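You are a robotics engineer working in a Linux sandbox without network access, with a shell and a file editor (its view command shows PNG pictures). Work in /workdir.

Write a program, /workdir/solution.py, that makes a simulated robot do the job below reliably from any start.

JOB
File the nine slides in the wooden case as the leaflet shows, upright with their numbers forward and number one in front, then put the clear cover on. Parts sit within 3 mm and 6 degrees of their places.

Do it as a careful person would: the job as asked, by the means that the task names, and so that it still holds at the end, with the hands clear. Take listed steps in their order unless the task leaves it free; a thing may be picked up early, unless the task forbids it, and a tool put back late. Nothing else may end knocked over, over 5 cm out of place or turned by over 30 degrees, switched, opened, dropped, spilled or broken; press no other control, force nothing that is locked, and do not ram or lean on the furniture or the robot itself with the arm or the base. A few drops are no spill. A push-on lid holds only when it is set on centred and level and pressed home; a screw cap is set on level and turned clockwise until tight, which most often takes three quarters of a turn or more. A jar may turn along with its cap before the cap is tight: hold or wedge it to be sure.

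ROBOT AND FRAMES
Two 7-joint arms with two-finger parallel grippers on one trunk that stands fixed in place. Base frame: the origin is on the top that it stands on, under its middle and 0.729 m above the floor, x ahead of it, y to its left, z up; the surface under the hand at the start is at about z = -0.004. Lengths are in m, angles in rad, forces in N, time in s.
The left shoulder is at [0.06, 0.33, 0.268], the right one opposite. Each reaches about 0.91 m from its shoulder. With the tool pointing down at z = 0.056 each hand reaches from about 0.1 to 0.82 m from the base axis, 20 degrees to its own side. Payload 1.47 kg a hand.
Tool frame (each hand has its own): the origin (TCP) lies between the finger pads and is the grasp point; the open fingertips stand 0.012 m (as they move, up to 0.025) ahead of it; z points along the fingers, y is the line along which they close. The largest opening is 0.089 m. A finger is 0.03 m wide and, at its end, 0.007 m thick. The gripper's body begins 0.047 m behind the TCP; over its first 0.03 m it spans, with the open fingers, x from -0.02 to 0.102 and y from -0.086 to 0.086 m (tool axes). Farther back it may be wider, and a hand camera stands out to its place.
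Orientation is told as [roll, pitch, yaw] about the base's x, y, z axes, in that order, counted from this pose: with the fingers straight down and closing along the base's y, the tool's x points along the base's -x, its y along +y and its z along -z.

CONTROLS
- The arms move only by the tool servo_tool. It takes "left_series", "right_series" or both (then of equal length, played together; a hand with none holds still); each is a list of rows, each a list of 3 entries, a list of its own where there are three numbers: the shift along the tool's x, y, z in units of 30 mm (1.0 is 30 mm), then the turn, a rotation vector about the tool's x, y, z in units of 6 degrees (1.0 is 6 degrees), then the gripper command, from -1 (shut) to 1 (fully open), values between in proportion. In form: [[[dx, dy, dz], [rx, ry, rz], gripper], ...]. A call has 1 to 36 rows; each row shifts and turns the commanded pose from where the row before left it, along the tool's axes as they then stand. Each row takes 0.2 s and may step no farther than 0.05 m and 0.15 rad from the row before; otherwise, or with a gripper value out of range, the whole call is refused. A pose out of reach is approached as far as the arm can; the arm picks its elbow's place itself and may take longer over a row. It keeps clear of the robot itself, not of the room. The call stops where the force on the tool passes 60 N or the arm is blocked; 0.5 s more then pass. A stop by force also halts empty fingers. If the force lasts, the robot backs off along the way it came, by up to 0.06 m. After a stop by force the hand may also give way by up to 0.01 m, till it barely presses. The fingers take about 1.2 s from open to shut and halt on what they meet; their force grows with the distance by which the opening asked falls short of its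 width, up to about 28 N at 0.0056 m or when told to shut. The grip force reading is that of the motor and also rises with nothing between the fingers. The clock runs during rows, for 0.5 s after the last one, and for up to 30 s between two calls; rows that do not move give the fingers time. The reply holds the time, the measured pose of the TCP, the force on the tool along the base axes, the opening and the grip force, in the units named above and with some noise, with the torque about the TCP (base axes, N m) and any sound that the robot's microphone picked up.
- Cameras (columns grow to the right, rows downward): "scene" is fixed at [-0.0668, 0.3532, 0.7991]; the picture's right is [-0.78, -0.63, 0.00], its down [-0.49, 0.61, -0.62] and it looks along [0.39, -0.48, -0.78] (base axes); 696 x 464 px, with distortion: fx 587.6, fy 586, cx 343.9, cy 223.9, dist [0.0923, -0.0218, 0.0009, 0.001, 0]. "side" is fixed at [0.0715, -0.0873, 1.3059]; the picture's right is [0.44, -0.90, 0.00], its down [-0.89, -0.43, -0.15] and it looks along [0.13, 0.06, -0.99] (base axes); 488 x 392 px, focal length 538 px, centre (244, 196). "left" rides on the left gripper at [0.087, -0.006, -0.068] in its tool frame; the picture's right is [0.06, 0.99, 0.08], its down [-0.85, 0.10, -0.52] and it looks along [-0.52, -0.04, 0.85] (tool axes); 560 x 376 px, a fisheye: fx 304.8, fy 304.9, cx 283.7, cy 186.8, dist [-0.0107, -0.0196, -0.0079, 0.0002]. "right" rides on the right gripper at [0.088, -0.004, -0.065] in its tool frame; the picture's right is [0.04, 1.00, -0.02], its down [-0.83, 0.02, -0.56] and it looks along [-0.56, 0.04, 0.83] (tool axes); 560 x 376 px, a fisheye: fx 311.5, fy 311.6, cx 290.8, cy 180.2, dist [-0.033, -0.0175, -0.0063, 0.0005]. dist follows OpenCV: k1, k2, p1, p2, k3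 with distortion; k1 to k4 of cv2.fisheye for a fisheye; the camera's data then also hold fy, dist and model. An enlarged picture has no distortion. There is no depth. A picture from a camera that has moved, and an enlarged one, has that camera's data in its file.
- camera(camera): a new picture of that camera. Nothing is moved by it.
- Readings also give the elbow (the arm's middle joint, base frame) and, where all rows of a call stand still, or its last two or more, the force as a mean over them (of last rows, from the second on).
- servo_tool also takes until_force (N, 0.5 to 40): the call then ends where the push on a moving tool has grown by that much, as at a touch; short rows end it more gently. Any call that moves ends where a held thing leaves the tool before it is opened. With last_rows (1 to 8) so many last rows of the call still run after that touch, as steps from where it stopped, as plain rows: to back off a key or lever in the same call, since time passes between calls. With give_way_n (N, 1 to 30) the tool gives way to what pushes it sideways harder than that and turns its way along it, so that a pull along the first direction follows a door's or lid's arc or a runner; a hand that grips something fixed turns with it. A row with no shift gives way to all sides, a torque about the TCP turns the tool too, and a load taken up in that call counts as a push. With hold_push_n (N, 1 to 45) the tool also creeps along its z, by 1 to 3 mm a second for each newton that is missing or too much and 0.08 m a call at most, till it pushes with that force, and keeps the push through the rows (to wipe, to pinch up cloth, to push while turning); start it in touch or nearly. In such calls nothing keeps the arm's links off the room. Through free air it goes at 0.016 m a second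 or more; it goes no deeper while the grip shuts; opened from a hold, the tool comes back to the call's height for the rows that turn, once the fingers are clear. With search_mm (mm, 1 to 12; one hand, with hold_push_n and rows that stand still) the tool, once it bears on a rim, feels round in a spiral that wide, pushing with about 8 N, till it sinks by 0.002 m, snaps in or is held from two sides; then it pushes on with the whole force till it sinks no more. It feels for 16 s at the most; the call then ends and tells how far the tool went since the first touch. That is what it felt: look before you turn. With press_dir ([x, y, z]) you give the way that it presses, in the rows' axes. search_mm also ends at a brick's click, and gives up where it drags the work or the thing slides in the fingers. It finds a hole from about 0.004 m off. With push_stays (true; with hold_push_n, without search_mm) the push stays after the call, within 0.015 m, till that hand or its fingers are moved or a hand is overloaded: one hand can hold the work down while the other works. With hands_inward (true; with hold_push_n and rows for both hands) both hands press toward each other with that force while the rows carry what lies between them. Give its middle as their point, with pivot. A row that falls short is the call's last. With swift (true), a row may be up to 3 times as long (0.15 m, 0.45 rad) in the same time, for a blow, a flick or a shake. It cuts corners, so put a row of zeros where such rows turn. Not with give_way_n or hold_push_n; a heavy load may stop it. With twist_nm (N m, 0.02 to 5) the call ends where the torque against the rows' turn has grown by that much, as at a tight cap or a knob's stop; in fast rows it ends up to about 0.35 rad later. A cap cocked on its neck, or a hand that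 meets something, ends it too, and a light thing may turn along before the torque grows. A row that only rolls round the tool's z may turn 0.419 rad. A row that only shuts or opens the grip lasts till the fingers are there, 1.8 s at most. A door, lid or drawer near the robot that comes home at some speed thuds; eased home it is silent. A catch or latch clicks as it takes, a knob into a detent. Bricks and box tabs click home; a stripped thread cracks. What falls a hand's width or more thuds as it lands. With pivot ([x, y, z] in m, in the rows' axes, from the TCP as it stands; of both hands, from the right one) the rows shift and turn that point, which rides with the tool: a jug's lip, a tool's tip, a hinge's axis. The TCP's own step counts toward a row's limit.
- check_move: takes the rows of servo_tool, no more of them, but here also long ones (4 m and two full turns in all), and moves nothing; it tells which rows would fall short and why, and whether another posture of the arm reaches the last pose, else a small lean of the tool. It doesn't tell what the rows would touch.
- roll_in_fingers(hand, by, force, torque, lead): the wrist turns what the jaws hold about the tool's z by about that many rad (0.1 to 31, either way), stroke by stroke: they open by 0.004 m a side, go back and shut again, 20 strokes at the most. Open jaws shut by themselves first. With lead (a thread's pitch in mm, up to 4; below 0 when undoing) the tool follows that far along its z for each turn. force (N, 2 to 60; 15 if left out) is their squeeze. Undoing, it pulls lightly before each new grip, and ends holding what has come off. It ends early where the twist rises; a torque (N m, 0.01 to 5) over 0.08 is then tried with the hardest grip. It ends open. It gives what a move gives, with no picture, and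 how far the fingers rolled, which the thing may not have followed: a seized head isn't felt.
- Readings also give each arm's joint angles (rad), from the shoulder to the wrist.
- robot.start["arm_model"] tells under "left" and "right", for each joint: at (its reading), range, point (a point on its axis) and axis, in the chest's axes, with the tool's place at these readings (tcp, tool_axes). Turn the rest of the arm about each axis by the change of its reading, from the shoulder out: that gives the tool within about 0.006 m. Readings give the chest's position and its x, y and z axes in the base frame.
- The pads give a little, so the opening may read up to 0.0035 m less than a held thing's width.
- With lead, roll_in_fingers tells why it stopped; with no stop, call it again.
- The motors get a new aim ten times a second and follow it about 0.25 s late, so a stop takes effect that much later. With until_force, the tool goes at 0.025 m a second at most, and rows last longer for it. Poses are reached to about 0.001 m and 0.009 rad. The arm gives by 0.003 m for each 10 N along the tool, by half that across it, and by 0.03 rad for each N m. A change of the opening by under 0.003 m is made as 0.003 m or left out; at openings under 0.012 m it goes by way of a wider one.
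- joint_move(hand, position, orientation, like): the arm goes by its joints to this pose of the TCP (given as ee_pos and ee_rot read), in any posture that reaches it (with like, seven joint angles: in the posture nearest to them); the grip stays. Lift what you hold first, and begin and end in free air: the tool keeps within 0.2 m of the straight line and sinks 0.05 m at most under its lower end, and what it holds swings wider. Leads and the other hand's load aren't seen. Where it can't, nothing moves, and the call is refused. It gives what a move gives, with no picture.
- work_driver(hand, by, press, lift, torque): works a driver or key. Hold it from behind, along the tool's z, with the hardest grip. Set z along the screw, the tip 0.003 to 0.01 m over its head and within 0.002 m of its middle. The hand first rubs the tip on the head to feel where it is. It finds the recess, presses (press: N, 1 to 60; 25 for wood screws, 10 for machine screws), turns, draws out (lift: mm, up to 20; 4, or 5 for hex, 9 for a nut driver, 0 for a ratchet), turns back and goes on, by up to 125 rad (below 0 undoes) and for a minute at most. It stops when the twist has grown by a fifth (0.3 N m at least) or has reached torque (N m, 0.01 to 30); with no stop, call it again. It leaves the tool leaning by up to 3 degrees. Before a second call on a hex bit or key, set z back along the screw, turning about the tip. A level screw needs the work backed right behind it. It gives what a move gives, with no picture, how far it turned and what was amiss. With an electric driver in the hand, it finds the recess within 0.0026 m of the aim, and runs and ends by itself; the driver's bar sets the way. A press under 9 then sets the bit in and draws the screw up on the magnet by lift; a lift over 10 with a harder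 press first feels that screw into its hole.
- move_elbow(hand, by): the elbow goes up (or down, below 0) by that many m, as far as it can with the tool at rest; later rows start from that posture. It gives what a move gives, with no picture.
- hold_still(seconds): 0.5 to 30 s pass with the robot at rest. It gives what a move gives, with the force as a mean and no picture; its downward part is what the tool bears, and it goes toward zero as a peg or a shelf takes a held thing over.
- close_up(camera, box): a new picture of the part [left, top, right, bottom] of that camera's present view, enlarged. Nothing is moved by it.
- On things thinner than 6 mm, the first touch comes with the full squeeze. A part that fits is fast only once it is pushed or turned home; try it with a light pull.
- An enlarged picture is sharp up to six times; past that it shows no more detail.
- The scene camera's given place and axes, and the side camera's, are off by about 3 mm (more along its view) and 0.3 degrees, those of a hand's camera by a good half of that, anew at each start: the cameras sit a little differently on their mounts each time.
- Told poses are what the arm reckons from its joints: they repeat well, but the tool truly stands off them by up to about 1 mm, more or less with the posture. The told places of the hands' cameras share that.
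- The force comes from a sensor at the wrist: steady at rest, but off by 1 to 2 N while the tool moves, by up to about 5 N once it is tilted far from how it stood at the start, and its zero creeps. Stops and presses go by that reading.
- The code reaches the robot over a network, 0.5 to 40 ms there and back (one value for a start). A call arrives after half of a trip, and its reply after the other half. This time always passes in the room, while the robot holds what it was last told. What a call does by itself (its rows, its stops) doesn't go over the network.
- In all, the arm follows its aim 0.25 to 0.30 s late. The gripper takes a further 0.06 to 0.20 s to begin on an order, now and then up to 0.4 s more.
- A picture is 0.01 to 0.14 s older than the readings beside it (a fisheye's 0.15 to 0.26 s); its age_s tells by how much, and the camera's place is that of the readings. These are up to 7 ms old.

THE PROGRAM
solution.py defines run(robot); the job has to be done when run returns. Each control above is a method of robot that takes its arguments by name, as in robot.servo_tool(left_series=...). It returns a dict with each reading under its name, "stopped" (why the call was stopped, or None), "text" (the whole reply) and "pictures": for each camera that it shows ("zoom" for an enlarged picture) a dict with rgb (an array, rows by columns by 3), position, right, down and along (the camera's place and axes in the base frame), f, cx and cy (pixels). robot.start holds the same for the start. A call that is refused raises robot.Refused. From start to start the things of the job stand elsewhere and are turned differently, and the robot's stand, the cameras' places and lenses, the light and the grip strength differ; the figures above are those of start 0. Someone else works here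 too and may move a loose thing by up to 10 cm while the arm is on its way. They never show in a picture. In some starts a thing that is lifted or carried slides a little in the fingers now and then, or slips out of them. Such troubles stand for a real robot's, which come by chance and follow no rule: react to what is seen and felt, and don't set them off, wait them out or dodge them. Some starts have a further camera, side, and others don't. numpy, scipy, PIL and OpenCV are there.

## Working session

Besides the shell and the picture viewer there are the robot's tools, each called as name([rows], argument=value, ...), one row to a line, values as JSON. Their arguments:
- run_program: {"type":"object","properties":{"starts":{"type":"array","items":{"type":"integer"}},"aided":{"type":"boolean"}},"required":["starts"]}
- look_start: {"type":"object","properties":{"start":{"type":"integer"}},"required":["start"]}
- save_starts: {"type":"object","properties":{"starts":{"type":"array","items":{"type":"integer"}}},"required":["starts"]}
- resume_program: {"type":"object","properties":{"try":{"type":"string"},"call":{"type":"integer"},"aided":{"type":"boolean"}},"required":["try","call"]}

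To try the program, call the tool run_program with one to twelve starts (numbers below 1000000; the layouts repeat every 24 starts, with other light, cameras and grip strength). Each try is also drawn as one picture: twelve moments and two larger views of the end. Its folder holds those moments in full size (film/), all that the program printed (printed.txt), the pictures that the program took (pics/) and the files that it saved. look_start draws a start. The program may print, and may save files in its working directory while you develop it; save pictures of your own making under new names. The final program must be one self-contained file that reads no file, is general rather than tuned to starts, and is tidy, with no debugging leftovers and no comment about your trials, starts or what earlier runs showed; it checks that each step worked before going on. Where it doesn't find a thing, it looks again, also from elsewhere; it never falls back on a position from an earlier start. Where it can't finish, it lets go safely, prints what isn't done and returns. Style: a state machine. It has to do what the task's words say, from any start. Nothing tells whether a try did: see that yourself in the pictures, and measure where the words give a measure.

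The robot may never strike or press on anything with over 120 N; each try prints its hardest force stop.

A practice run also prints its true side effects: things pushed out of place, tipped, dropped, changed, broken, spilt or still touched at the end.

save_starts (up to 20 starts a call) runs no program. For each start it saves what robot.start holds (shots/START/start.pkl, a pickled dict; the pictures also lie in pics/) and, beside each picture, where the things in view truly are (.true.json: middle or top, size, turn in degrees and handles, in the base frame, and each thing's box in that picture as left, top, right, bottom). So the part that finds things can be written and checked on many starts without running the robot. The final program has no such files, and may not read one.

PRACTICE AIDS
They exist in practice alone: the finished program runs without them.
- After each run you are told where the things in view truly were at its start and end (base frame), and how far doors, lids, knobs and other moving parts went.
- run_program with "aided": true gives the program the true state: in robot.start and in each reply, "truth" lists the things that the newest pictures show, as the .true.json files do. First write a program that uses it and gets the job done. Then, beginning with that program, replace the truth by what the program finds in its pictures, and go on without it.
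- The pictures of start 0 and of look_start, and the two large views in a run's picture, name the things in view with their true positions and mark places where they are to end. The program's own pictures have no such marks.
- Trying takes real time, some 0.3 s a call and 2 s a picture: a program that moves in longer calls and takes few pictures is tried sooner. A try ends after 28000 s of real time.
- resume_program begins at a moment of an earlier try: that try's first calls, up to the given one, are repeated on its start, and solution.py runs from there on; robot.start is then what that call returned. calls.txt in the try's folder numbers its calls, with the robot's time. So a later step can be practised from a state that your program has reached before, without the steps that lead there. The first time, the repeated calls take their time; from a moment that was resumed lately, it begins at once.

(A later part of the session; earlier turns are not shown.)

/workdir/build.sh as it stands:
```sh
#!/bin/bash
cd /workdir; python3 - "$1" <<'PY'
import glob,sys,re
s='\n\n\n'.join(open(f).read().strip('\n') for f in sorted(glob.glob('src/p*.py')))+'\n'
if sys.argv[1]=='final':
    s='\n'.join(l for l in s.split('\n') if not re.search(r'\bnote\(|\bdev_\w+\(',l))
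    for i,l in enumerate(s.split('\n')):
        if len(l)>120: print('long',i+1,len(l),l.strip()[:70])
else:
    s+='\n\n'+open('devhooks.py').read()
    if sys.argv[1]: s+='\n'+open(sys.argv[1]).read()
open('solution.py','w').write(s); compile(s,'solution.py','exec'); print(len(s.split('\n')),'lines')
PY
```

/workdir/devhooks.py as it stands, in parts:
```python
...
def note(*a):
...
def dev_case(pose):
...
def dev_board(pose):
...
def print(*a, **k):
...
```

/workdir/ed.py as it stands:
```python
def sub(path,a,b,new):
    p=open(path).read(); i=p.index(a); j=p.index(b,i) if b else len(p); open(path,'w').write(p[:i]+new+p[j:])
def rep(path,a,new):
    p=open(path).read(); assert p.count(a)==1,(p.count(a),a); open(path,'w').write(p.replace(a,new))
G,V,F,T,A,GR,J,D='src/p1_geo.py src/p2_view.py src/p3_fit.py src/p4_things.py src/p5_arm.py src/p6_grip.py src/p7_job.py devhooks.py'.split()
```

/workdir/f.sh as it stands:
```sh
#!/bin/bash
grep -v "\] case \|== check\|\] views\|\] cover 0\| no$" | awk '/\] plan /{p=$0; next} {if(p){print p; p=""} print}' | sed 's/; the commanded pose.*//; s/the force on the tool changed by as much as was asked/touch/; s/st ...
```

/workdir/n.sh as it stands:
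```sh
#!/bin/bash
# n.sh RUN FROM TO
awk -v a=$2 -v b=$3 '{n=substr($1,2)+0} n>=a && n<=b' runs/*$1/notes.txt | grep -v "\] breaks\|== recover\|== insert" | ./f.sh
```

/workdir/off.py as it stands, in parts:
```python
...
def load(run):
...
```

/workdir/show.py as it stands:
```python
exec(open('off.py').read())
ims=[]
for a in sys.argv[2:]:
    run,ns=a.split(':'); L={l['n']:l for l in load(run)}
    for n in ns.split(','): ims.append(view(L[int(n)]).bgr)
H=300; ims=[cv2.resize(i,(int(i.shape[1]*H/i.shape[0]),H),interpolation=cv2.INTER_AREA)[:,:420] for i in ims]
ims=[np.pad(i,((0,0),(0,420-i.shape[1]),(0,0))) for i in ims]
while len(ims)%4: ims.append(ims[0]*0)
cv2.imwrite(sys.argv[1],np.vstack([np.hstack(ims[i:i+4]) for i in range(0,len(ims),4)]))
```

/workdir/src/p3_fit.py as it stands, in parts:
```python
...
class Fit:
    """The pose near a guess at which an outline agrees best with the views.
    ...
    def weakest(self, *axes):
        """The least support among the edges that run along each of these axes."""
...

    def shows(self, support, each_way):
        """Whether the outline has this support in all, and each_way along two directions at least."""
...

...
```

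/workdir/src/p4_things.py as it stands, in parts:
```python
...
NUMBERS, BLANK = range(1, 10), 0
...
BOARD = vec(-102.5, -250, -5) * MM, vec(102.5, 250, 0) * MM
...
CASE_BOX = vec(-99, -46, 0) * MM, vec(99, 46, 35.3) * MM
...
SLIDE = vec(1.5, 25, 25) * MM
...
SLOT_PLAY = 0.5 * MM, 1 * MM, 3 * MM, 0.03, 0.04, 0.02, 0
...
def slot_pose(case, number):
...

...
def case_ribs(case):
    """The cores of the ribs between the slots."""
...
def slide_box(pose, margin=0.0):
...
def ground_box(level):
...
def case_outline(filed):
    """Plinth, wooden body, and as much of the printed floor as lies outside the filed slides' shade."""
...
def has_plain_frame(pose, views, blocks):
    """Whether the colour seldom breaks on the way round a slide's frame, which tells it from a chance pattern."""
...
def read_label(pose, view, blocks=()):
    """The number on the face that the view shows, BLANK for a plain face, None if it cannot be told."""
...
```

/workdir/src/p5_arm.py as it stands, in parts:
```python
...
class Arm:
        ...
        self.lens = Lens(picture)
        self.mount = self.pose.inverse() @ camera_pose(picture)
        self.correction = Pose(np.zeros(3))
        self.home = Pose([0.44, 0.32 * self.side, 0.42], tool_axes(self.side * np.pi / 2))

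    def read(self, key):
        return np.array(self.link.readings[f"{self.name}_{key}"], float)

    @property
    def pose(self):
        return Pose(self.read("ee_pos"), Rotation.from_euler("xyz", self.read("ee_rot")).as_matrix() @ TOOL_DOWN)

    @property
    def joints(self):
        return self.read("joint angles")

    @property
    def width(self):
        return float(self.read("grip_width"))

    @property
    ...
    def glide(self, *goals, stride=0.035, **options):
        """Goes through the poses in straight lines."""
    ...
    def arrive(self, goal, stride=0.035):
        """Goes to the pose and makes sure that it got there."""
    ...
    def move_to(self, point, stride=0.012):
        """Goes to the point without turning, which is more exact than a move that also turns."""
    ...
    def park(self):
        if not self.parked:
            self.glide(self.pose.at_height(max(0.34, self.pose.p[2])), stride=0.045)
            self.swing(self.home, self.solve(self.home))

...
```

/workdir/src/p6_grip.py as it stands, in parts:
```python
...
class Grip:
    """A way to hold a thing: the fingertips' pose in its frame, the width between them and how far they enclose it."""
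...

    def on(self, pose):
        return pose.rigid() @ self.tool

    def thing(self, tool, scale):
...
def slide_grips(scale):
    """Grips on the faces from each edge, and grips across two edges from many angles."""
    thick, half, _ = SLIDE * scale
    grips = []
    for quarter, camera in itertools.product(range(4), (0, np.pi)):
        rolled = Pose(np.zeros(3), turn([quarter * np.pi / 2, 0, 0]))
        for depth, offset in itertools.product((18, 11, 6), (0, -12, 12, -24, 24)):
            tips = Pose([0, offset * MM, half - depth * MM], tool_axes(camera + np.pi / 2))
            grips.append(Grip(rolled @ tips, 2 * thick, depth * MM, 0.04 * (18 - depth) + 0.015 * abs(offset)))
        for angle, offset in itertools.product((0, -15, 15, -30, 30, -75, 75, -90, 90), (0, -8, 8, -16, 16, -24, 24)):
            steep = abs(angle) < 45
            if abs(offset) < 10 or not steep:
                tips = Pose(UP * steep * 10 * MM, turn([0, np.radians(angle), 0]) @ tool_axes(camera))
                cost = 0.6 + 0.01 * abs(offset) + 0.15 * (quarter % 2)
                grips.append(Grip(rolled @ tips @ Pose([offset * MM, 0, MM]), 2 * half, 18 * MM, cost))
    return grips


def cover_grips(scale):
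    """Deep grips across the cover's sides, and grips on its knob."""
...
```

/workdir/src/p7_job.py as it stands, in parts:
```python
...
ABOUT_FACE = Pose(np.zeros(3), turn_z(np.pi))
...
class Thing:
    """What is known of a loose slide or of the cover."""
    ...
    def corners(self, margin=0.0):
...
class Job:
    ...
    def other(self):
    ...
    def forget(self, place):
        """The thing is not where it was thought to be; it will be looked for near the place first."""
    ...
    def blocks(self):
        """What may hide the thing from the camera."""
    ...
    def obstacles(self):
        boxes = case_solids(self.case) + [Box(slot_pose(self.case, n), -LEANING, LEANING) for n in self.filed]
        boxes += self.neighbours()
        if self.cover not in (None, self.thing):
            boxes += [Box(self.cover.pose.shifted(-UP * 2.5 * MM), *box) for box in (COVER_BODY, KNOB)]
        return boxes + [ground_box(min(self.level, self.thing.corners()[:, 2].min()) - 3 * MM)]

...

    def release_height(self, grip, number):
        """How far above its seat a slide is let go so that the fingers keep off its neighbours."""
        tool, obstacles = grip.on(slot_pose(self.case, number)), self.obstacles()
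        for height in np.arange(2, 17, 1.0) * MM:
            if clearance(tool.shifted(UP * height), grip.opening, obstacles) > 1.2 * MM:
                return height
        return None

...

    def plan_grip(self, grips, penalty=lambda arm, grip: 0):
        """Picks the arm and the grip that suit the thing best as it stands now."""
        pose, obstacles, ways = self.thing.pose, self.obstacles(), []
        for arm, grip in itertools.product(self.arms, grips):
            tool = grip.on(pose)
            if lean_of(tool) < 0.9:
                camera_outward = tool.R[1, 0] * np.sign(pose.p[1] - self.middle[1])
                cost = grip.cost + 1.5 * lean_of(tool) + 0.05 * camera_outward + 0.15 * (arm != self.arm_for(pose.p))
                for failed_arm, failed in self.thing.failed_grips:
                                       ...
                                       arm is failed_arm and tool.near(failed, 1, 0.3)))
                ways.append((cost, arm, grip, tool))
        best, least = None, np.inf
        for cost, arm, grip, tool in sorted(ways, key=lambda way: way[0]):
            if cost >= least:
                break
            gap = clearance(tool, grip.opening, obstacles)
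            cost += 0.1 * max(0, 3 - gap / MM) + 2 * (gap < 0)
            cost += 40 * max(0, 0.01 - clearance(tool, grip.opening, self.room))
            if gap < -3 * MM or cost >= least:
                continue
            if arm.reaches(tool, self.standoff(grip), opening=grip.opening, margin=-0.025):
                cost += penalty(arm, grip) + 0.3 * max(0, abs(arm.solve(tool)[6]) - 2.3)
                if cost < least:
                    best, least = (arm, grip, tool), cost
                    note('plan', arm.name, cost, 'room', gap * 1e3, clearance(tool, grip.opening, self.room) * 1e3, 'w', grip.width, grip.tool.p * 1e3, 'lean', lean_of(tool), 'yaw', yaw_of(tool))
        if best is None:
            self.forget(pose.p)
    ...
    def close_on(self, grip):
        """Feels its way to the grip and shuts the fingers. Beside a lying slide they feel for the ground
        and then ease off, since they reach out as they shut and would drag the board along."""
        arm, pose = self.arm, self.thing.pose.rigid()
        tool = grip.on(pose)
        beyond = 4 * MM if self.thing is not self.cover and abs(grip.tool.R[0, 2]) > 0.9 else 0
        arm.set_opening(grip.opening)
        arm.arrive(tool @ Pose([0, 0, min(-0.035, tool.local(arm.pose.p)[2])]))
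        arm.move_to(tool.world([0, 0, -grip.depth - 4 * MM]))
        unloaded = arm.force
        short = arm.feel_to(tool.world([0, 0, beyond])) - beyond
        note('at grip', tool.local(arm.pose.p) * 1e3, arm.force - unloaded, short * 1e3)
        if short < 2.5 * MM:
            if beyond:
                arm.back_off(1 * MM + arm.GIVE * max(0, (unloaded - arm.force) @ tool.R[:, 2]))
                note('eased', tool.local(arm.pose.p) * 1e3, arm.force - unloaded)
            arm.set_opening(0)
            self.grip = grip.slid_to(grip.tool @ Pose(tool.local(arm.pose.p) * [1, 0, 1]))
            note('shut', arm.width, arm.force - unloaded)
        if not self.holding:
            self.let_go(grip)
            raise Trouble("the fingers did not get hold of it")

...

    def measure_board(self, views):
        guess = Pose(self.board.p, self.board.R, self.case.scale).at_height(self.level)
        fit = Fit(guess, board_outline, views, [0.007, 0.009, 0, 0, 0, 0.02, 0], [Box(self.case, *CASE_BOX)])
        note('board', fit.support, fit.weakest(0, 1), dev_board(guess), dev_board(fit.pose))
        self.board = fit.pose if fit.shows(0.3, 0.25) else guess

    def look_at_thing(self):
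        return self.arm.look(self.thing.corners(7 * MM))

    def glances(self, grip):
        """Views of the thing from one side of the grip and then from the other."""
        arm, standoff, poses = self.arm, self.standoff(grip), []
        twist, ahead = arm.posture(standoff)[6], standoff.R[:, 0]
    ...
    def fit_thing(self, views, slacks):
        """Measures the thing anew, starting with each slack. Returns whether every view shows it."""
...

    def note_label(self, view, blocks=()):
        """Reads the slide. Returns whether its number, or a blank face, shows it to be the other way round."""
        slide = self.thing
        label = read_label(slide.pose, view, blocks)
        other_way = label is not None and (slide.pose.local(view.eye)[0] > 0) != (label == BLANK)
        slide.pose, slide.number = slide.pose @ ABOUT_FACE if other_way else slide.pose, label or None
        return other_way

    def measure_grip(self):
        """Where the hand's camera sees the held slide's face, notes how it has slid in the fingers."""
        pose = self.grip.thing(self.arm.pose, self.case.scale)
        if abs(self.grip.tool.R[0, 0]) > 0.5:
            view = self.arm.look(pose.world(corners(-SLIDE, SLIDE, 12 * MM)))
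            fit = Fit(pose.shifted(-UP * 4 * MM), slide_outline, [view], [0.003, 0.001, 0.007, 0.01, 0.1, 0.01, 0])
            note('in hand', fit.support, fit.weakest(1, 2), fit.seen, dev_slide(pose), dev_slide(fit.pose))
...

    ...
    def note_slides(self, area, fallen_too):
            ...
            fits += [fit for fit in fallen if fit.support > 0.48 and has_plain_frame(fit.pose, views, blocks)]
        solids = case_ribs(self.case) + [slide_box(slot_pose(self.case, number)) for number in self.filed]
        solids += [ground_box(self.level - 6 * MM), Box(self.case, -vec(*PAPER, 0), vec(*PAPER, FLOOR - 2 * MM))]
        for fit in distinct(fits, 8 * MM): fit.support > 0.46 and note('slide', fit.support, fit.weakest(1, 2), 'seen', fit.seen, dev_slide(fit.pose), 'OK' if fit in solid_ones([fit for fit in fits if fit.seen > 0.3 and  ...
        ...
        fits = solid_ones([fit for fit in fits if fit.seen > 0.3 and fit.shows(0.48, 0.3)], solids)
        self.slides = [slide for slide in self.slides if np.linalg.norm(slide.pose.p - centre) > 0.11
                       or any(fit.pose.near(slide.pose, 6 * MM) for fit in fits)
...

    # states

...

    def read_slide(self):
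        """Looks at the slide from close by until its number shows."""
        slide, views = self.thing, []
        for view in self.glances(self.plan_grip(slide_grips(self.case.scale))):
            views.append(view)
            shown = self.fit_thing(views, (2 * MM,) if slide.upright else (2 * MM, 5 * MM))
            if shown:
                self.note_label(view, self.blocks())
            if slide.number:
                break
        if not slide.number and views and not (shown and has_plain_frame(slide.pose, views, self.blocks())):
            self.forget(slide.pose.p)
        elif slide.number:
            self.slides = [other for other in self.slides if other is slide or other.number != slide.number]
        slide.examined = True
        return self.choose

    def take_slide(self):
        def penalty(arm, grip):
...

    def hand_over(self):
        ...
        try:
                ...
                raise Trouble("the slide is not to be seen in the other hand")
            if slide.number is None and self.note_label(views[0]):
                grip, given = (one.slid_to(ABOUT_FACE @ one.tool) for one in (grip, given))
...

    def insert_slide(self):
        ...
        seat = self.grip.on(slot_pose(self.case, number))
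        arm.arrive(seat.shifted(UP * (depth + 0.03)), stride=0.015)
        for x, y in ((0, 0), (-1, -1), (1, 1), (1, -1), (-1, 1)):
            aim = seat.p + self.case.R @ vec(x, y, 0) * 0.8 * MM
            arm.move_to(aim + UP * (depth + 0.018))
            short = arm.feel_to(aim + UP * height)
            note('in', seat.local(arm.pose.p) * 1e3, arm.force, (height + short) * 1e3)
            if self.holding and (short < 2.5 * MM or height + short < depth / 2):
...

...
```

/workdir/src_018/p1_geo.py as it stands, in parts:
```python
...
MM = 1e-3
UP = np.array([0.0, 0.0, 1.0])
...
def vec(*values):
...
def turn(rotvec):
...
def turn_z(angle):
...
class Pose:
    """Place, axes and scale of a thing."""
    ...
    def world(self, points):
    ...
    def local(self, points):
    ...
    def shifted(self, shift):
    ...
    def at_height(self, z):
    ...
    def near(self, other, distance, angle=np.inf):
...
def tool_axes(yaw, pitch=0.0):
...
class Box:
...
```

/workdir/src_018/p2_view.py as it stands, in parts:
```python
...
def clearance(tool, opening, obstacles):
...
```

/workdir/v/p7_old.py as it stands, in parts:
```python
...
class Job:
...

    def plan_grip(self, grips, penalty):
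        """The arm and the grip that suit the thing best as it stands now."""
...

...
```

```bash
cd /workdir && ./n.sh 025_start15 482 712 | grep -v "at grip\|shut\|\] board\|\] slide .*| -\?[0-9.]*) OK\|\] cover\|   stop" | cut -c1-125; python3 - <<'EOF'
import pickle
L=pickle.load(open('/workdir/runs/025_start15/log.pkl','rb')); print([l['truth']['in tray'] for l in L if 'in tray' in l['truth']][0])
EOF
```

```text
[482] fit [0.87] 0.851 seen 0.563 red(0.7 0.6 -0.2 | 180.0)
[482] label 1 [0.97 0.65]
[482] == read_slide t=790 left
[482] plan left 0.736 room 5.076 66.083 w 0.048 [-21.2 0. 5.68] lean 0.124 yaw 1.524
[485] fit [0.75] 0.694 seen 1.0 teal(-0.1 0.1 0.6 | 19.7) tilt 84/83
[485] label 9 [0.81 0.61]
[485] == take_slide t=794 left
[485] plan left 1.939 room 2.727 69.888 w 0.048 [-21.95 0. 0. ] lean 0.107 yaw 1.506
[494] fit [0.66, 0.65, 0.77] 0.615 seen 1.0 teal(0.2 0.1 0.5 | 2.8) tilt 83/83
[498] stop in row 7 (left hand): touch
[500] eased [-0.18 1.3 2.83] [ 0.5 -0.4 1.1]
[502] == hand_over t=818 left
[502] meeting [ 0.33 -0.05 0.13] 0.003 [ 0. 0. 30.35] [ 0.87 -0.09 -0.05 2.57 1.5 0.5 -2.08] [ 0.49 -0.33 0. 2.78 1.27 0.71 2
[510] fit [0.86, 0.85] 0.82 seen 0.692 teal(-0.5 0.4 0.3 | 0.5) tilt 44/44
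[522] == find_case t=849 right
[524] found 0.844 0.787 err(-0.0 0.8 0.2 | 0.8) s 0.9559/0.9495
[527] held hover w 0.0032 teal(0.5 0.3 0.6 | -0.3)
[530] in [ 0.52 -0.3 -1.82] [ 0.3 -0.3 0.1] 2.626
[536] check 0.768 0.723 [-0.32 0.54 0.33] teal(0.2 0.6 1.2 | 0.2)
[536] label 9 [0.97 0.79]
[536] == take_slide t=864 right
[536] plan left 0.207 room 18.785 135.899 w 0.003 [ 0. 0. 30.35] lean 0.005 yaw 1.518
[547] fit [0.79, 0.66, 0.82] 0.719 seen 0.884 pink(0.8 0.2 0.3 | 0.1)
[556] PRINT take_slide: INJ lift 8 39
[559] text: left hand out of reach, approached as far as the arm can: row 4 (row 4: the arm is stretched; short by 0.017 m an
[560] REFUSED joint_move was refused: it found no way there; nothing moved
[560] PRINT search: joint_move was refused: it found no way there; nothing moved
[562] text: left hand out of reach, approached as far as the arm can: row 1 (row 1: the arm is stretched; short by 0.025 m an
[564] == survey t=906 left [ 0.31 0.06 -0. ]
[577] == read_slide t=927 left
[577] plan left -0.036 room 3.992 135.402 w 0.003 [ 0. 0. 30.35] lean 0.009 yaw 1.618
[580] fit [0.88] 0.833 seen 0.506 blue(0.2 0.7 -0.1 | -0.2)
[583] fit [0.88, 0.86] 0.834 seen 0.322 blue(0.1 0.6 0.2 | -0.3)
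[583] label 3 [0.97 0.81]
[583] == read_slide t=941 left
[583] plan left -0.037 room 2.935 44.131 w 0.003 [ 0. 0. 30.35] lean 0.004 yaw 1.437
[586] fit [0.95] 0.909 seen 0.276 white(0.3 0.5 0.5 | -179.6) tilt 180/0
[586] label 7 [0.27 0.25]
[589] fit [0.94, 0.76] 0.687 seen 0.425 white(0.3 0.4 0.5 | -179.6)
[589] == take_slide t=949 left
[589] plan left -0.03 room 2.857 44.703 w 0.003 [ 0. 0. 30.35] lean 0.003 yaw 1.438
[598] fit [0.76, 0.94, 0.89] 0.728 seen 0.452 white(0.3 0.4 0.3 | 0.5)
[609] held hover w 0.0032 white(0.5 0.7 0.8 | -0.3)
[612] in [ -0.29 0.12 -13.15] [ 0. -0.4 -0.6] 14.908
[618] check 0.824 0.769 [-0.04 -0.13 0.85] white(0.1 1.7 1.8 | -0.3)
[618] label 4 [0.97 0.61]
[623] check 0.756 0.657 [ 0.28 -0.62 -0.06] white(0.3 1.2 0.9 | -0.2)
[623] label 4 [0.97 0.58]
[626] check 0.839 0.63 [ 0.34 -0.64 -0.29] white(0.4 1.2 0.7 | -0.1)
[626] label 4 [0.95 0.58]
[626] PRINT check_slide: slide 8 does not stand in its slot
[629] == survey t=1002 right [ 0.37 -0.1 -0. ]
[642] == read_slide t=1021 right
[642] plan right 0.656 room 2.693 24.367 w 0.048 [ 0. 0. 31.95] lean 0.015 yaw 3.103
[647] fit [0.89] 0.845 seen 0.534 white(-0.0 1.4 0.6 | -0.3)
[650] fit [0.89, 0.86] 0.848 seen 0.546 white(0.0 1.4 0.7 | -0.2)
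[650] == take_slide t=1040 right
[650] plan right 0.609 room 3.102 25.43 w 0.048 [ 0. 0. 31.95] lean 0.004 yaw 3.102
[659] fit [0.87, 0.84, 0.85] 0.839 seen 0.525 white(0.1 1.3 0.9 | -0.2)
[668] == find_case t=1060 right
[670] found 0.32 0.269 err(0.3 0.4 0.2 | 0.6) s 0.9542/0.9495
[671] found 0.288 0.2 err(51.3 -1.7 0.2 | 0.6) s 0.9544/0.9495
[672] found 0.125 0.094 err(51.4 50.5 0.2 | -86.9) s 0.9638/0.9495
[673] found 0.054 0.048 err(72.6 44.5 0.2 | -39.3) s 0.9586/0.9495
[679] found 0.764 0.564 err(0.0 0.6 0.2 | 0.6) s 0.9552/0.9495
[684] held hover w 0.0476 white(0.1 0.4 0.6 | 0.8)
[685] in hand 0.445 0.007 0.764 white(0.1 0.4 0.6 | 0.8) white(-1.5 0.4 -1.0 | 0.8)
[688] in [-0.03 0.3 -1.97] [ 0.1 0.1 -0.3] 2.307
[694] check 0.883 0.736 [-0.63 -0.12 0.29] white(-0.1 1.3 1.2 | 0.6)
[699] check 0.829 0.755 [-0.35 -0.52 -0.68] white(0.2 0.9 0.2 | 0.4)
[699] label 4 [0.97 0.6 ]
[702] check 0.913 0.82 [-0.57 -0.41 -0.78] white(-0.0 1.0 0.1 | 0.4)
[702] label 4 [0.95 0.59]
[702] PRINT check_slide: slide 8 does not stand in its slot
[703] == survey t=1104 right [ 0.37 -0.1 -0. ]
{'name': 'in tray', 'centre': [0.278, -0.574, 0.013], 'size': [0.252, 0.198, 0.046], 'yaw': -93.0, 'tilt': 0, 'foot_top_z': [-0.01, 0.036], 'n': 102}
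```

```bash
cd /workdir && python3 - <<'EOF'
import pickle,glob,numpy as np
L=pickle.load(open('runs/025_start15/log.pkl','rb')); print([(l['n'],l['truth']['teal lecture slide']['centre']) for l in L if l['n'] in(286,335,353,395,441)],[l['n'] for l in L if 240<l['n']<400])
R=[]
for f in sorted(glob.glob('runs/01[3-9]_*/log.pkl')):
    T={}
    for l in pickle.load(open(f,'rb'))[:40]:
        for a,t in l['truth'].items(): T.setdefault(a,t)
    if 'slide sorting board' not in T: continue
    b=T['slide sorting board']; y=np.radians(b['yaw']+90); M=np.array([[np.cos(y),np.sin(y)],[-np.sin(y),np.cos(y)]])
    for a,t in T.items():
        if 'slide' in a or 'size' not in t or 'yaw' not in t or t.get('foot_top_z',[1])[0]>0.02: continue
        w=np.radians(t['yaw']); C=np.array([[i*t['size'][0]/2,j*t['size'][1]/2] for i in np.linspace(-1,1,9) for j in np.linspace(-1,1,9)])@np.array([[np.cos(w),np.sin(w)],[-np.sin(w),np.cos(w)]])+t['centre'][:2]
        q=(C-b['centre'][:2])@M.T; d=np.linalg.norm(np.maximum(np.abs(q)-[b['size'][1]/2,b['size'][0]/2],0),axis=1).min()
        if d<0.13: R.append((a,round(d*1e3),round(t['foot_top_z'][1]*1e3-b['centre'][2]*1e3+3),np.r_[q.min(0),q.max(0)].round(2)))
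for a in sorted({r[0] for r in R}):
    rs=[r for r in R if r[0]==a]; print(a,sorted({r[1] for r in rs}),'top',max(r[2] for r in rs),np.min([r[3] for r in rs],0)[:2],np.max([r[3] for r in rs],0)[2:])
EOF
python3 show.py v/a.png 025_start15:286,353 2>&1 | tail -1
```

```text
[(286, [0.325, -0.422, -0.008]), (335, [0.325, -0.398, -0.008]), (353, [0.325, -0.398, -0.008]), (441, [0.324, -0.385, -0.008])] [243, 248, 253, 256, 261, 266, 269, 274, 277, 280, 283, 286, 298, 301, 306, 310, 315, 320, 323, 326, 329, 332, 335, 347, 350, 353, 370, 375, 380, 387, 390, 393]
cream folder [53, 58, 72] top 24 [ 0.1  -0.53] [ 0.44 -0.28]
in tray [37, 40, 44, 46, 47, 50, 56, 57, 60, 65, 67, 69, 71, 76, 80, 82, 83] top 43 [-0.17 -0.59] [ 0.11 -0.28]
pocket diary [38, 48, 71, 73, 74, 83, 123, 127] top 46 [-0.01  0.26] [0.22 0.46]
```

View /workdir/runs/025_start15/film.png

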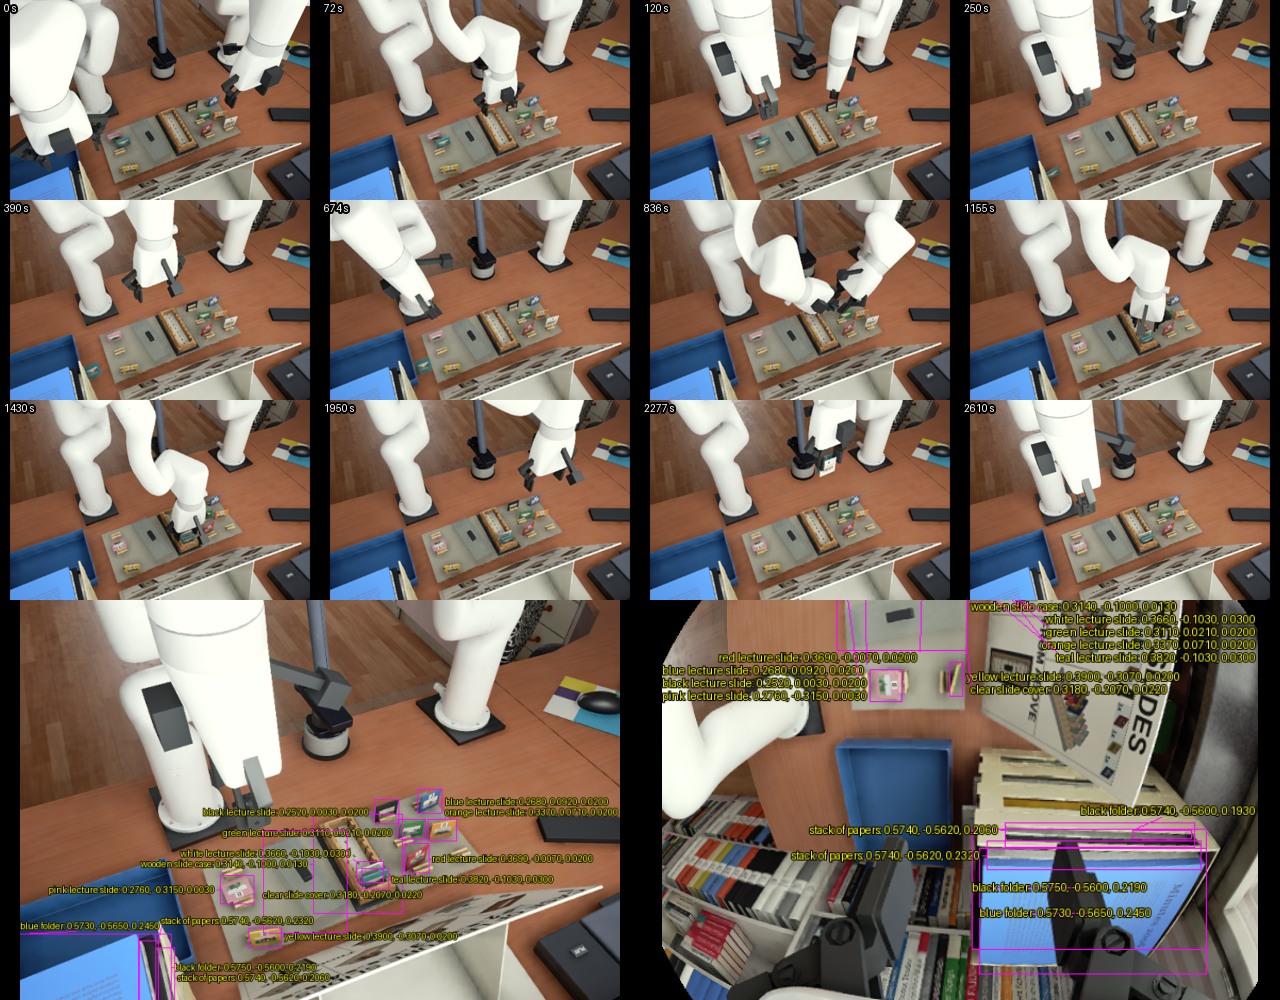

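```bash
cd /workdir && W=200 ./n.sh 025_start15 344 364; sed -n '353,363p' runs/025_start15/calls.txt | tr '\n' ';'; python3 - <<'EOF'
import pickle
L={l['n']:l for l in pickle.load(open('/workdir/runs/025_start15/log.pkl','rb'))}
r=L[353]['read']; print([(k[6:],r[k]) for k in r if k.startswith('right')])
EOF
echo; ./n.sh 025_start1 140 232 | grep -v "\] board\|\] slide \|\] cover\|label\|read_slide" | cut -c1-125 | tail -32
```

```text
[344] == take_slide t=564 right
[344] plan right 2.045 room 4.437 40.936 w 0.048 [21.95 -8. 0. ] lean 0.043 yaw -1.571
[353] fit [0.75, 0.68, 0.78] 0.713 seen 1.0 teal(0.4 -0.4 0.7 | -104.0) tilt 91/90
[357] stop in row 4 (right hand): touch
[358] stop in row 2 (right hand): touch
[359] stop in row 3 (right hand): touch
[360] stop in row 2 (right hand): touch
[361] stop in row 2 (right hand): touch
[361] at grip [ -5. 13.67 -42.49] [ 3.7 -3. -34.3] 44.714
[363] PRINT take_slide: the fingers did not get hold of it
353 580.1 s close_up;354 581.2 s servo_tool;355 582.1 s servo_tool;356 584.2 s servo_tool;357 585.4 s servo_tool;358 586.4 s servo_tool;359 587.4 s servo_tool;360 588.4 s servo_tool;361 589.3 s servo_tool;362 590.2 s servo_tool;363 591.9 s servo_tool;[('ee_pos', [0.3208, -0.4074, 0.0935]), ('ee_rot', [0.039, 0.01, -1.569]), ('wrist_force', [0.0, 0.2, 0.1]), ('mean force', [0.07, 0.22, 0.01]), ('moment', [-0.04, -0.01, 0.0]), ('grip_width', 0.0567), ('grasp_force', 0.1), ('joint angles', [0.031, -0.515, -0.393, 2.929, -0.271, 0.679, -1.682]), ('elbow', [-0.0421, -0.353, 0.547])]

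[198] stop in row 3 (left hand): touch
[198] in [ 0.09 -0.14 -18.28] [0.6 0.4 0.6] 18.311
[200] stop in row 8 (left hand): touch
[201] stop in row 3 (left hand): touch
[201] in [ -0.73 0.43 -18.28] [-0.3 -0.2 0.5] 18.287
[203] stop in row 8 (left hand): touch
[204] stop in row 3 (left hand): touch
[204] in [ -1.5 -0.5 -18.28] [-0.1 -0.2 0.7] 18.3
[206] stop in row 7 (left hand): touch
[207] stop in row 5 (left hand): touch
[208] stop in row 3 (left hand): touch
[208] in [ -0.63 0.33 -17.98] [0.9 0.4 0.9] 18.053
[208] PRINT insert_slide: the slide did not go into its slot
[213] held hover w 0.0482 teal(0.5 -0.6 -3.0 | 2.9) tilt 0/2
[214] in hand 0.663 0.604 0.736 teal(0.5 -0.6 -3.0 | 2.9) tilt 0/2 teal(0.7 -0.7 -1.2 | 2.0) tilt 2/2
[217] stop in row 8 (left hand): touch
[218] stop in row 3 (left hand): touch
[218] in [ -1.13 -0.07 -17.38] [0.8 0.2 1.1] 17.424
[220] stop in row 7 (left hand): touch
[221] stop in row 5 (left hand): touch
[222] stop in row 3 (left hand): touch
[222] in [ -0.12 -0.34 -16.78] [0.7 0.3 0.9] 16.818
[224] stop in row 8 (left hand): touch
[225] stop in row 3 (left hand): touch
[225] in [ -0.64 0.24 -16.88] [-0.5 0.2 1.1] 16.894
[227] stop in row 8 (left hand): touch
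[228] stop in row 3 (left hand): touch
[228] in [ -1.21 -0.68 -16.48] [ 0. -0.4 1. ] 16.489
[230] stop in row 8 (left hand): touch
[231] stop in row 4 (left hand): touch
[231] in [ -0.94 0.43 -16.08] [ 0.2 -0.9 1. ] 16.195
[231] PRINT insert_slide: the slide did not go into its slot
```

```bash
cd /workdir && ./n.sh 025_start1 865 1100 | grep "plan\|PRINT\|at grip\|eased\|shut\|meeting\|\] fit .*,.*,\|stop " | cut -c1-110 | sed 's/stopped in row [0-9]* (\(.\)[a-z]* hand): the held[a-z ]*/SLIP/' | grep -v "held thing"; python3 show.py v/a.png 025_start1:892,895,987,1038 2>&1 | tail -1
```

```text
[865] PRINT take_slide: INJ lift 1 19
[880] plan left 1.311 room 3.774 100.663 w 0.048 [-27.32 17.53 -0. ] lean 0.246 yaw 1.455
[886] plan left 2.548 room 3.614 99.481 w 0.048 [ 27.32 -17.53 0. ] lean 0.27 yaw 1.456
[895] fit [0.83, 0.8, 0.81] 0.761 seen 0.952 red(0.3 -0.6 -0.6 | 160.7) tilt 92/90
[899] stop in row 7 (left hand): touch
[900] stop in row 1 (left hand): touch
[900] at grip [-0.65 0.4 2.74] [0.6 0.6 1.3] -2.531
[901] eased [-0.52 0.38 1.54] [ 0.6 0.6 -0.1]
[902] PRINT take_slide: SLIP
[904] PRINT recover: SLIP
[906] plan left 2.832 room 0.254 100.85 w 0.048 [ 21.85 -24. 0. ] lean 0.037 yaw -1.683
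[917] fit [0.47, 0.47, 0.41] 0.27 seen 0.906 red(-10.8 0.1 0.6 | -107.5) tilt 90/90
[917] PRINT take_slide: it is no longer where it was
[933] plan left 0.702 room 1.991 50.882 w 0.048 [ 0. 0. 31.85] lean 0.001 yaw 0.024
[939] plan left 2.033 room 2.234 50.109 w 0.048 [ 0. -31.85 0. ] lean 0.005 yaw 0.023
[948] fit [0.71, 0.81, 0.81] 0.746 seen 0.243 teal(1.3 0.0 -2.1 | -179.4) tilt 90/1
[952] at grip [0.25 0.17 0.21] [ 0.2 0.1 -0.4] 0.37
[953] shut 0.048 [0.2 0. 0.2]
[957] PRINT take_slide: INJ lift None 33
[972] plan left 1.239 room 3.86 92.429 w 0.048 [-25.25 9.8 -0. ] lean 0.252 yaw 1.548
[978] plan left 2.461 room 4.09 91.388 w 0.048 [25.25 -9.8 0. ] lean 0.266 yaw 1.552
[987] fit [0.83, 0.78, 0.8] 0.735 seen 0.948 red(0.0 -0.5 -0.6 | 156.2) tilt 92/90
[991] stop in row 7 (left hand): touch
[992] stop in row 2 (left hand): touch
[992] at grip [-0.24 -0.03 0.73] [0.4 1.3 3.3] -0.719
[993] eased [ 0.28 0.22 -1.11] [0.6 0.2 0.5]
[994] PRINT take_slide: SLIP
[996] plan left 2.782 room 0.059 92.584 w 0.048 [ 21.85 -16. 0. ] lean 0.032 yaw -1.586
[1007] fit [0.43, 0.43, 0.39] 0.25 seen 0.99 red(-10.2 -0.6 1.3 | -43.1) tilt 88/90
[1007] PRINT take_slide: it is no longer where it was
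[1023] plan left 1.102 room 0.774 85.2 w 0.048 [-21.85 8. -0. ] lean 0.066 yaw 1.633
[1029] plan left 2.304 room 0.139 82.853 w 0.048 [21.85 -8. 0. ] lean 0.025 yaw 1.641
[1038] fit [0.8, 0.77, 0.8] 0.72 seen 0.952 red(0.6 -0.2 -0.6 | 149.9) tilt 91/90
[1042] stop in row 6 (left hand): touch
[1043] stop in row 3 (left hand): touch
[1043] at grip [-0.31 -0.86 -8.4 ] [-1. 1.5 1.8] 8.431
[1045] PRINT take_slide: the fingers did not get hold of it
[1047] plan left 2.963 room 5.245 82.089 w 0.048 [25.25 -9.8 0. ] lean 0.27 yaw -1.5
[1058] fit [0.79, 0.79, 0.74] 0.698 seen 0.967 red(0.1 -0.2 0.3 | -91.1) tilt 90/90
[1062] stop in row 7 (left hand): touch
[1063] at grip [0.45 0.22 2.64] [-1. 2.4 4.3] -2.549
[1064] eased [0.34 0.43 1.84] [ 0.4 -0.3 -0.5]
[1065] shut 0.048 [-0.9 0.4 2.9]
[1066] meeting [ 0.33 -0.03 0.13] 0.048 [-13.38 0. 29.04] [ 1.91 -0.28 -1.2 2.6 1.5 0.43 2.49] [ 0.48 -0.29 -0
[1078] at grip [ 0.15 0.46 -0.43] [0.2 0. 0.1] 0.641
[1079] shut 0.048 [-0.8 -0.5 0.4]
```

```bash
cd /workdir && cat > e7.py <<'EOF'
from ed import *
sub(GR,"            steep = abs(angle) < 45","    return grips\n\n\ndef cover_grips",'''            axes = turn([0, np.radians(angle), 0]) @ tool_axes(camera)
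            if abs(angle) > 45:
                tips = Pose(UP * offset * MM + axes[:, 2] * MM, axes)
            elif abs(offset) < 10:
                tips = Pose(UP * 10 * MM, axes) @ Pose([offset * MM, 0, MM])
            else:
                continue
            cost = 0.6 + 0.01 * abs(offset) + 0.3 * (abs(offset) > 20) + 0.15 * (quarter % 2)
            grips.append(Grip(rolled @ tips, 2 * half, 18 * MM, cost))
''')
rep(GR,'''    def on(self, pose):''','''    @property
    def faces_camera(self):
        return abs(self.tool.R[0, 0]) > 0.5

    def on(self, pose):''')
rep(J,"        if abs(self.grip.tool.R[0, 0]) > 0.5:","        if self.grip.faces_camera:")
sub(J,"    def read_slide(","    def take_slide(",'''    def read_slide(self):
        """Looks at the slide from close by, on both faces if need be, until its number shows."""
        slide, views, shown = self.thing, [], True
        for view in self.glances(self.plan_grip(slide_grips(self.case.scale), lambda arm, grip: 3 * grip.faces_camera)):
            views.append(view)
            shown = self.fit_thing(views, (2 * MM,) if slide.upright else (2 * MM, 5 * MM))
            if shown:
                self.note_label(views, self.blocks())
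            if slide.number:
                self.slides = [other for other in self.slides if other is slide or other.number != slide.number]
                break
        if not (slide.number or shown and has_plain_frame(slide.pose, views, self.blocks())):
            self.forget(slide.pose.p)
        slide.examined = True
        return self.choose

''')
sub(J,"    def note_label(","    def measure_grip(",'''    def note_label(self, views, blocks=()):
        """Reads the slide. Returns whether its number, or a blank face, shows it to be the other way round."""
        slide, other_way = self.thing, False
        for view in views:
            label = read_label(slide.pose, view, blocks)
            if label is not None and not slide.number:
                slide.number, other_way = label or None, (slide.pose.local(view.eye)[0] > 0) != (label == BLANK)
        if other_way:
            slide.pose = slide.pose @ ABOUT_FACE
        return other_way

''')
rep(J,"if slide.number is None and self.note_label(views[0]):","if self.note_label(views):")
rep(J,"def plan_grip(self, grips, penalty=lambda arm, grip: 0):","def plan_grip(self, grips, penalty):")
rep(J,"            cost += 40 * max(0, 0.01 - clearance(tool, grip.opening, self.room))\n","            cost += 40 * max(0, 0.01 - clearance(tool, grip.opening, self.room)) + 12 * self.overhang(tool, grip)\n")
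rep(J,"    def release_height(",'''    def overhang(self, tool, grip):
        """How far the fingers stand out beyond the board's ends, where other things may lie."""
        half = vec(0.016, grip.opening / 2 + 0.045, 0)
        return max(0, np.abs(self.board.local(tool.world(corners(-half, half)))[:, 1]).max() - BOARD[1][1] - 0.03)

    def release_height(''')
rep(J,"        return boxes + [ground_box(min(self.level, self.thing.corners()[:, 2].min()) - 3 * MM)]",
'''        boxes.append(Box(self.board.at_height(self.level - 3 * MM), *BOARD))
        return boxes + [ground_box(min(self.level, self.thing.corners()[:, 2].min()) - 3 * MM)]''')
rep(J,"        arm.move_to(tool.world([0, 0, -grip.depth - 4 * MM]))\n","        if not beyond:\n            arm.move_to(tool.world([0, 0, -grip.depth - 4 * MM]))\n")
sub(J,"        arm.arrive(seat.shifted(UP * (depth + 0.03)), stride=0.015)","            arm.move_to(aim + UP * (depth + 0.018))",'''        arm.arrive(seat.shifted(UP * (depth + 0.03)), stride=0.015)
        for x, y, twist in ((0, 0, 0), (-1, -1, 0), (1, 1, 0), (1, -1, 0), (-1, 1, 0), (0, 0, 1), (0, 0, -1)):
            aim = seat.p + self.case.R @ vec(x, y, 0) * 0.8 * MM
            if twist:
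                arm.glide(Pose(aim + UP * (depth + 0.01), turn_z(0.04 * twist) @ seat.R), stride=0.012)
''')
sub(J,"    def measure_board(","    def look_at_thing",'''    def measure_board(self, views):
        """Measures the board anew, and the case too where enough of it shows."""
        guess = Pose(self.board.p, self.board.R, self.case.scale).at_height(self.level)
        fit = Fit(guess, board_outline, views, [0.007, 0.009, 0, 0, 0, 0.02, 0], [Box(self.case, *CASE_BOX)])
        note('board', fit.support, fit.weakest(0, 1), dev_board(guess), dev_board(fit.pose))
        self.board = fit.pose if fit.shows(0.3, 0.25) else guess
        fit = Fit(self.case, case_outline(self.filed), views, [0.007, 0.007, 0, 0, 0, 0.03, 0])
        note('case too', fit.support, fit.weakest(0, 1), fit.seen, dev_case(self.case), dev_case(fit.pose))
        if fit.seen > 0.3 and fit.shows(0.55, 0.4):
            self.case = fit.pose

''')
sub(J,"        self.slides = [slide for slide in self.slides if np.linalg.norm(slide.pose.p - centre) > 0.11","    # states",'''        poses = [fit.pose for fit in fits if not any(fit.pose.near(slot_pose(self.case, n), 8 * MM) for n in self.filed)]
        for slide in list(self.slides):
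            match = min(poses, key=lambda pose: np.linalg.norm(pose.p - slide.pose.p), default=None)
            if match and match.near(slide.pose, 10 * MM):
                poses.remove(match)
                if not match.near(slide.pose, 3 * MM):
                    slide.pose = slide.pose.shifted(match.p - slide.pose.p)
            elif slide.pose.near(Pose(centre), 0.11) and Fit(slide.pose, slide_outline, views, SLOT_PLAY).support < 0.4:
                self.slides.remove(slide)
        self.slides += [Thing(pose, slide_outline, (-SLIDE, SLIDE)) for pose in poses]

''')
rep(A,'''            self.glide(self.pose.at_height(max(0.34, self.pose.p[2])), stride=0.045)
''','''            across = max(0, -self.side * self.pose.p[1] - 0.2)
            self.glide(self.pose.at_height(max(0.34, self.pose.p[2])).shifted([0, self.side * across, 0]), stride=0.045)
''')
EOF
python3 e7.py && ./build.sh final; ./build.sh inject2.py
```

```text
long 1549 121 poses = [fit.pose for fit in fits if not any(fit.pose.near(slot_pose(s
1806 lines
1960 lines
```

```bash
cd /workdir && python3 - <<'EOF'
from ed import *
rep(J,"        if fit.seen > 0.3 and fit.shows(0.55, 0.4):\n","        if fit.seen > 0.3 and fit.shows(0.55, 0.4) and not fit.pose.near(self.case, 2 * MM):\n")
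rep(J,"and the case too where enough of it shows.","and the case too if it shows to have moved.")
rep(J,"        solids = case_ribs(self.case) + [slide_box(slot_pose(self.case, number)) for number in self.filed]\n","        filed = [slot_pose(self.case, number) for number in self.filed]\n        solids = case_ribs(self.case) + [slide_box(pose) for pose in filed]\n")
rep(J,"fit.pose.near(slot_pose(self.case, n), 8 * MM) for n in self.filed)","fit.pose.near(pose, 8 * MM) for pose in filed)")
EOF
./build.sh final; ./build.sh inject2.py
```

```text
1807 lines
1961 lines
```

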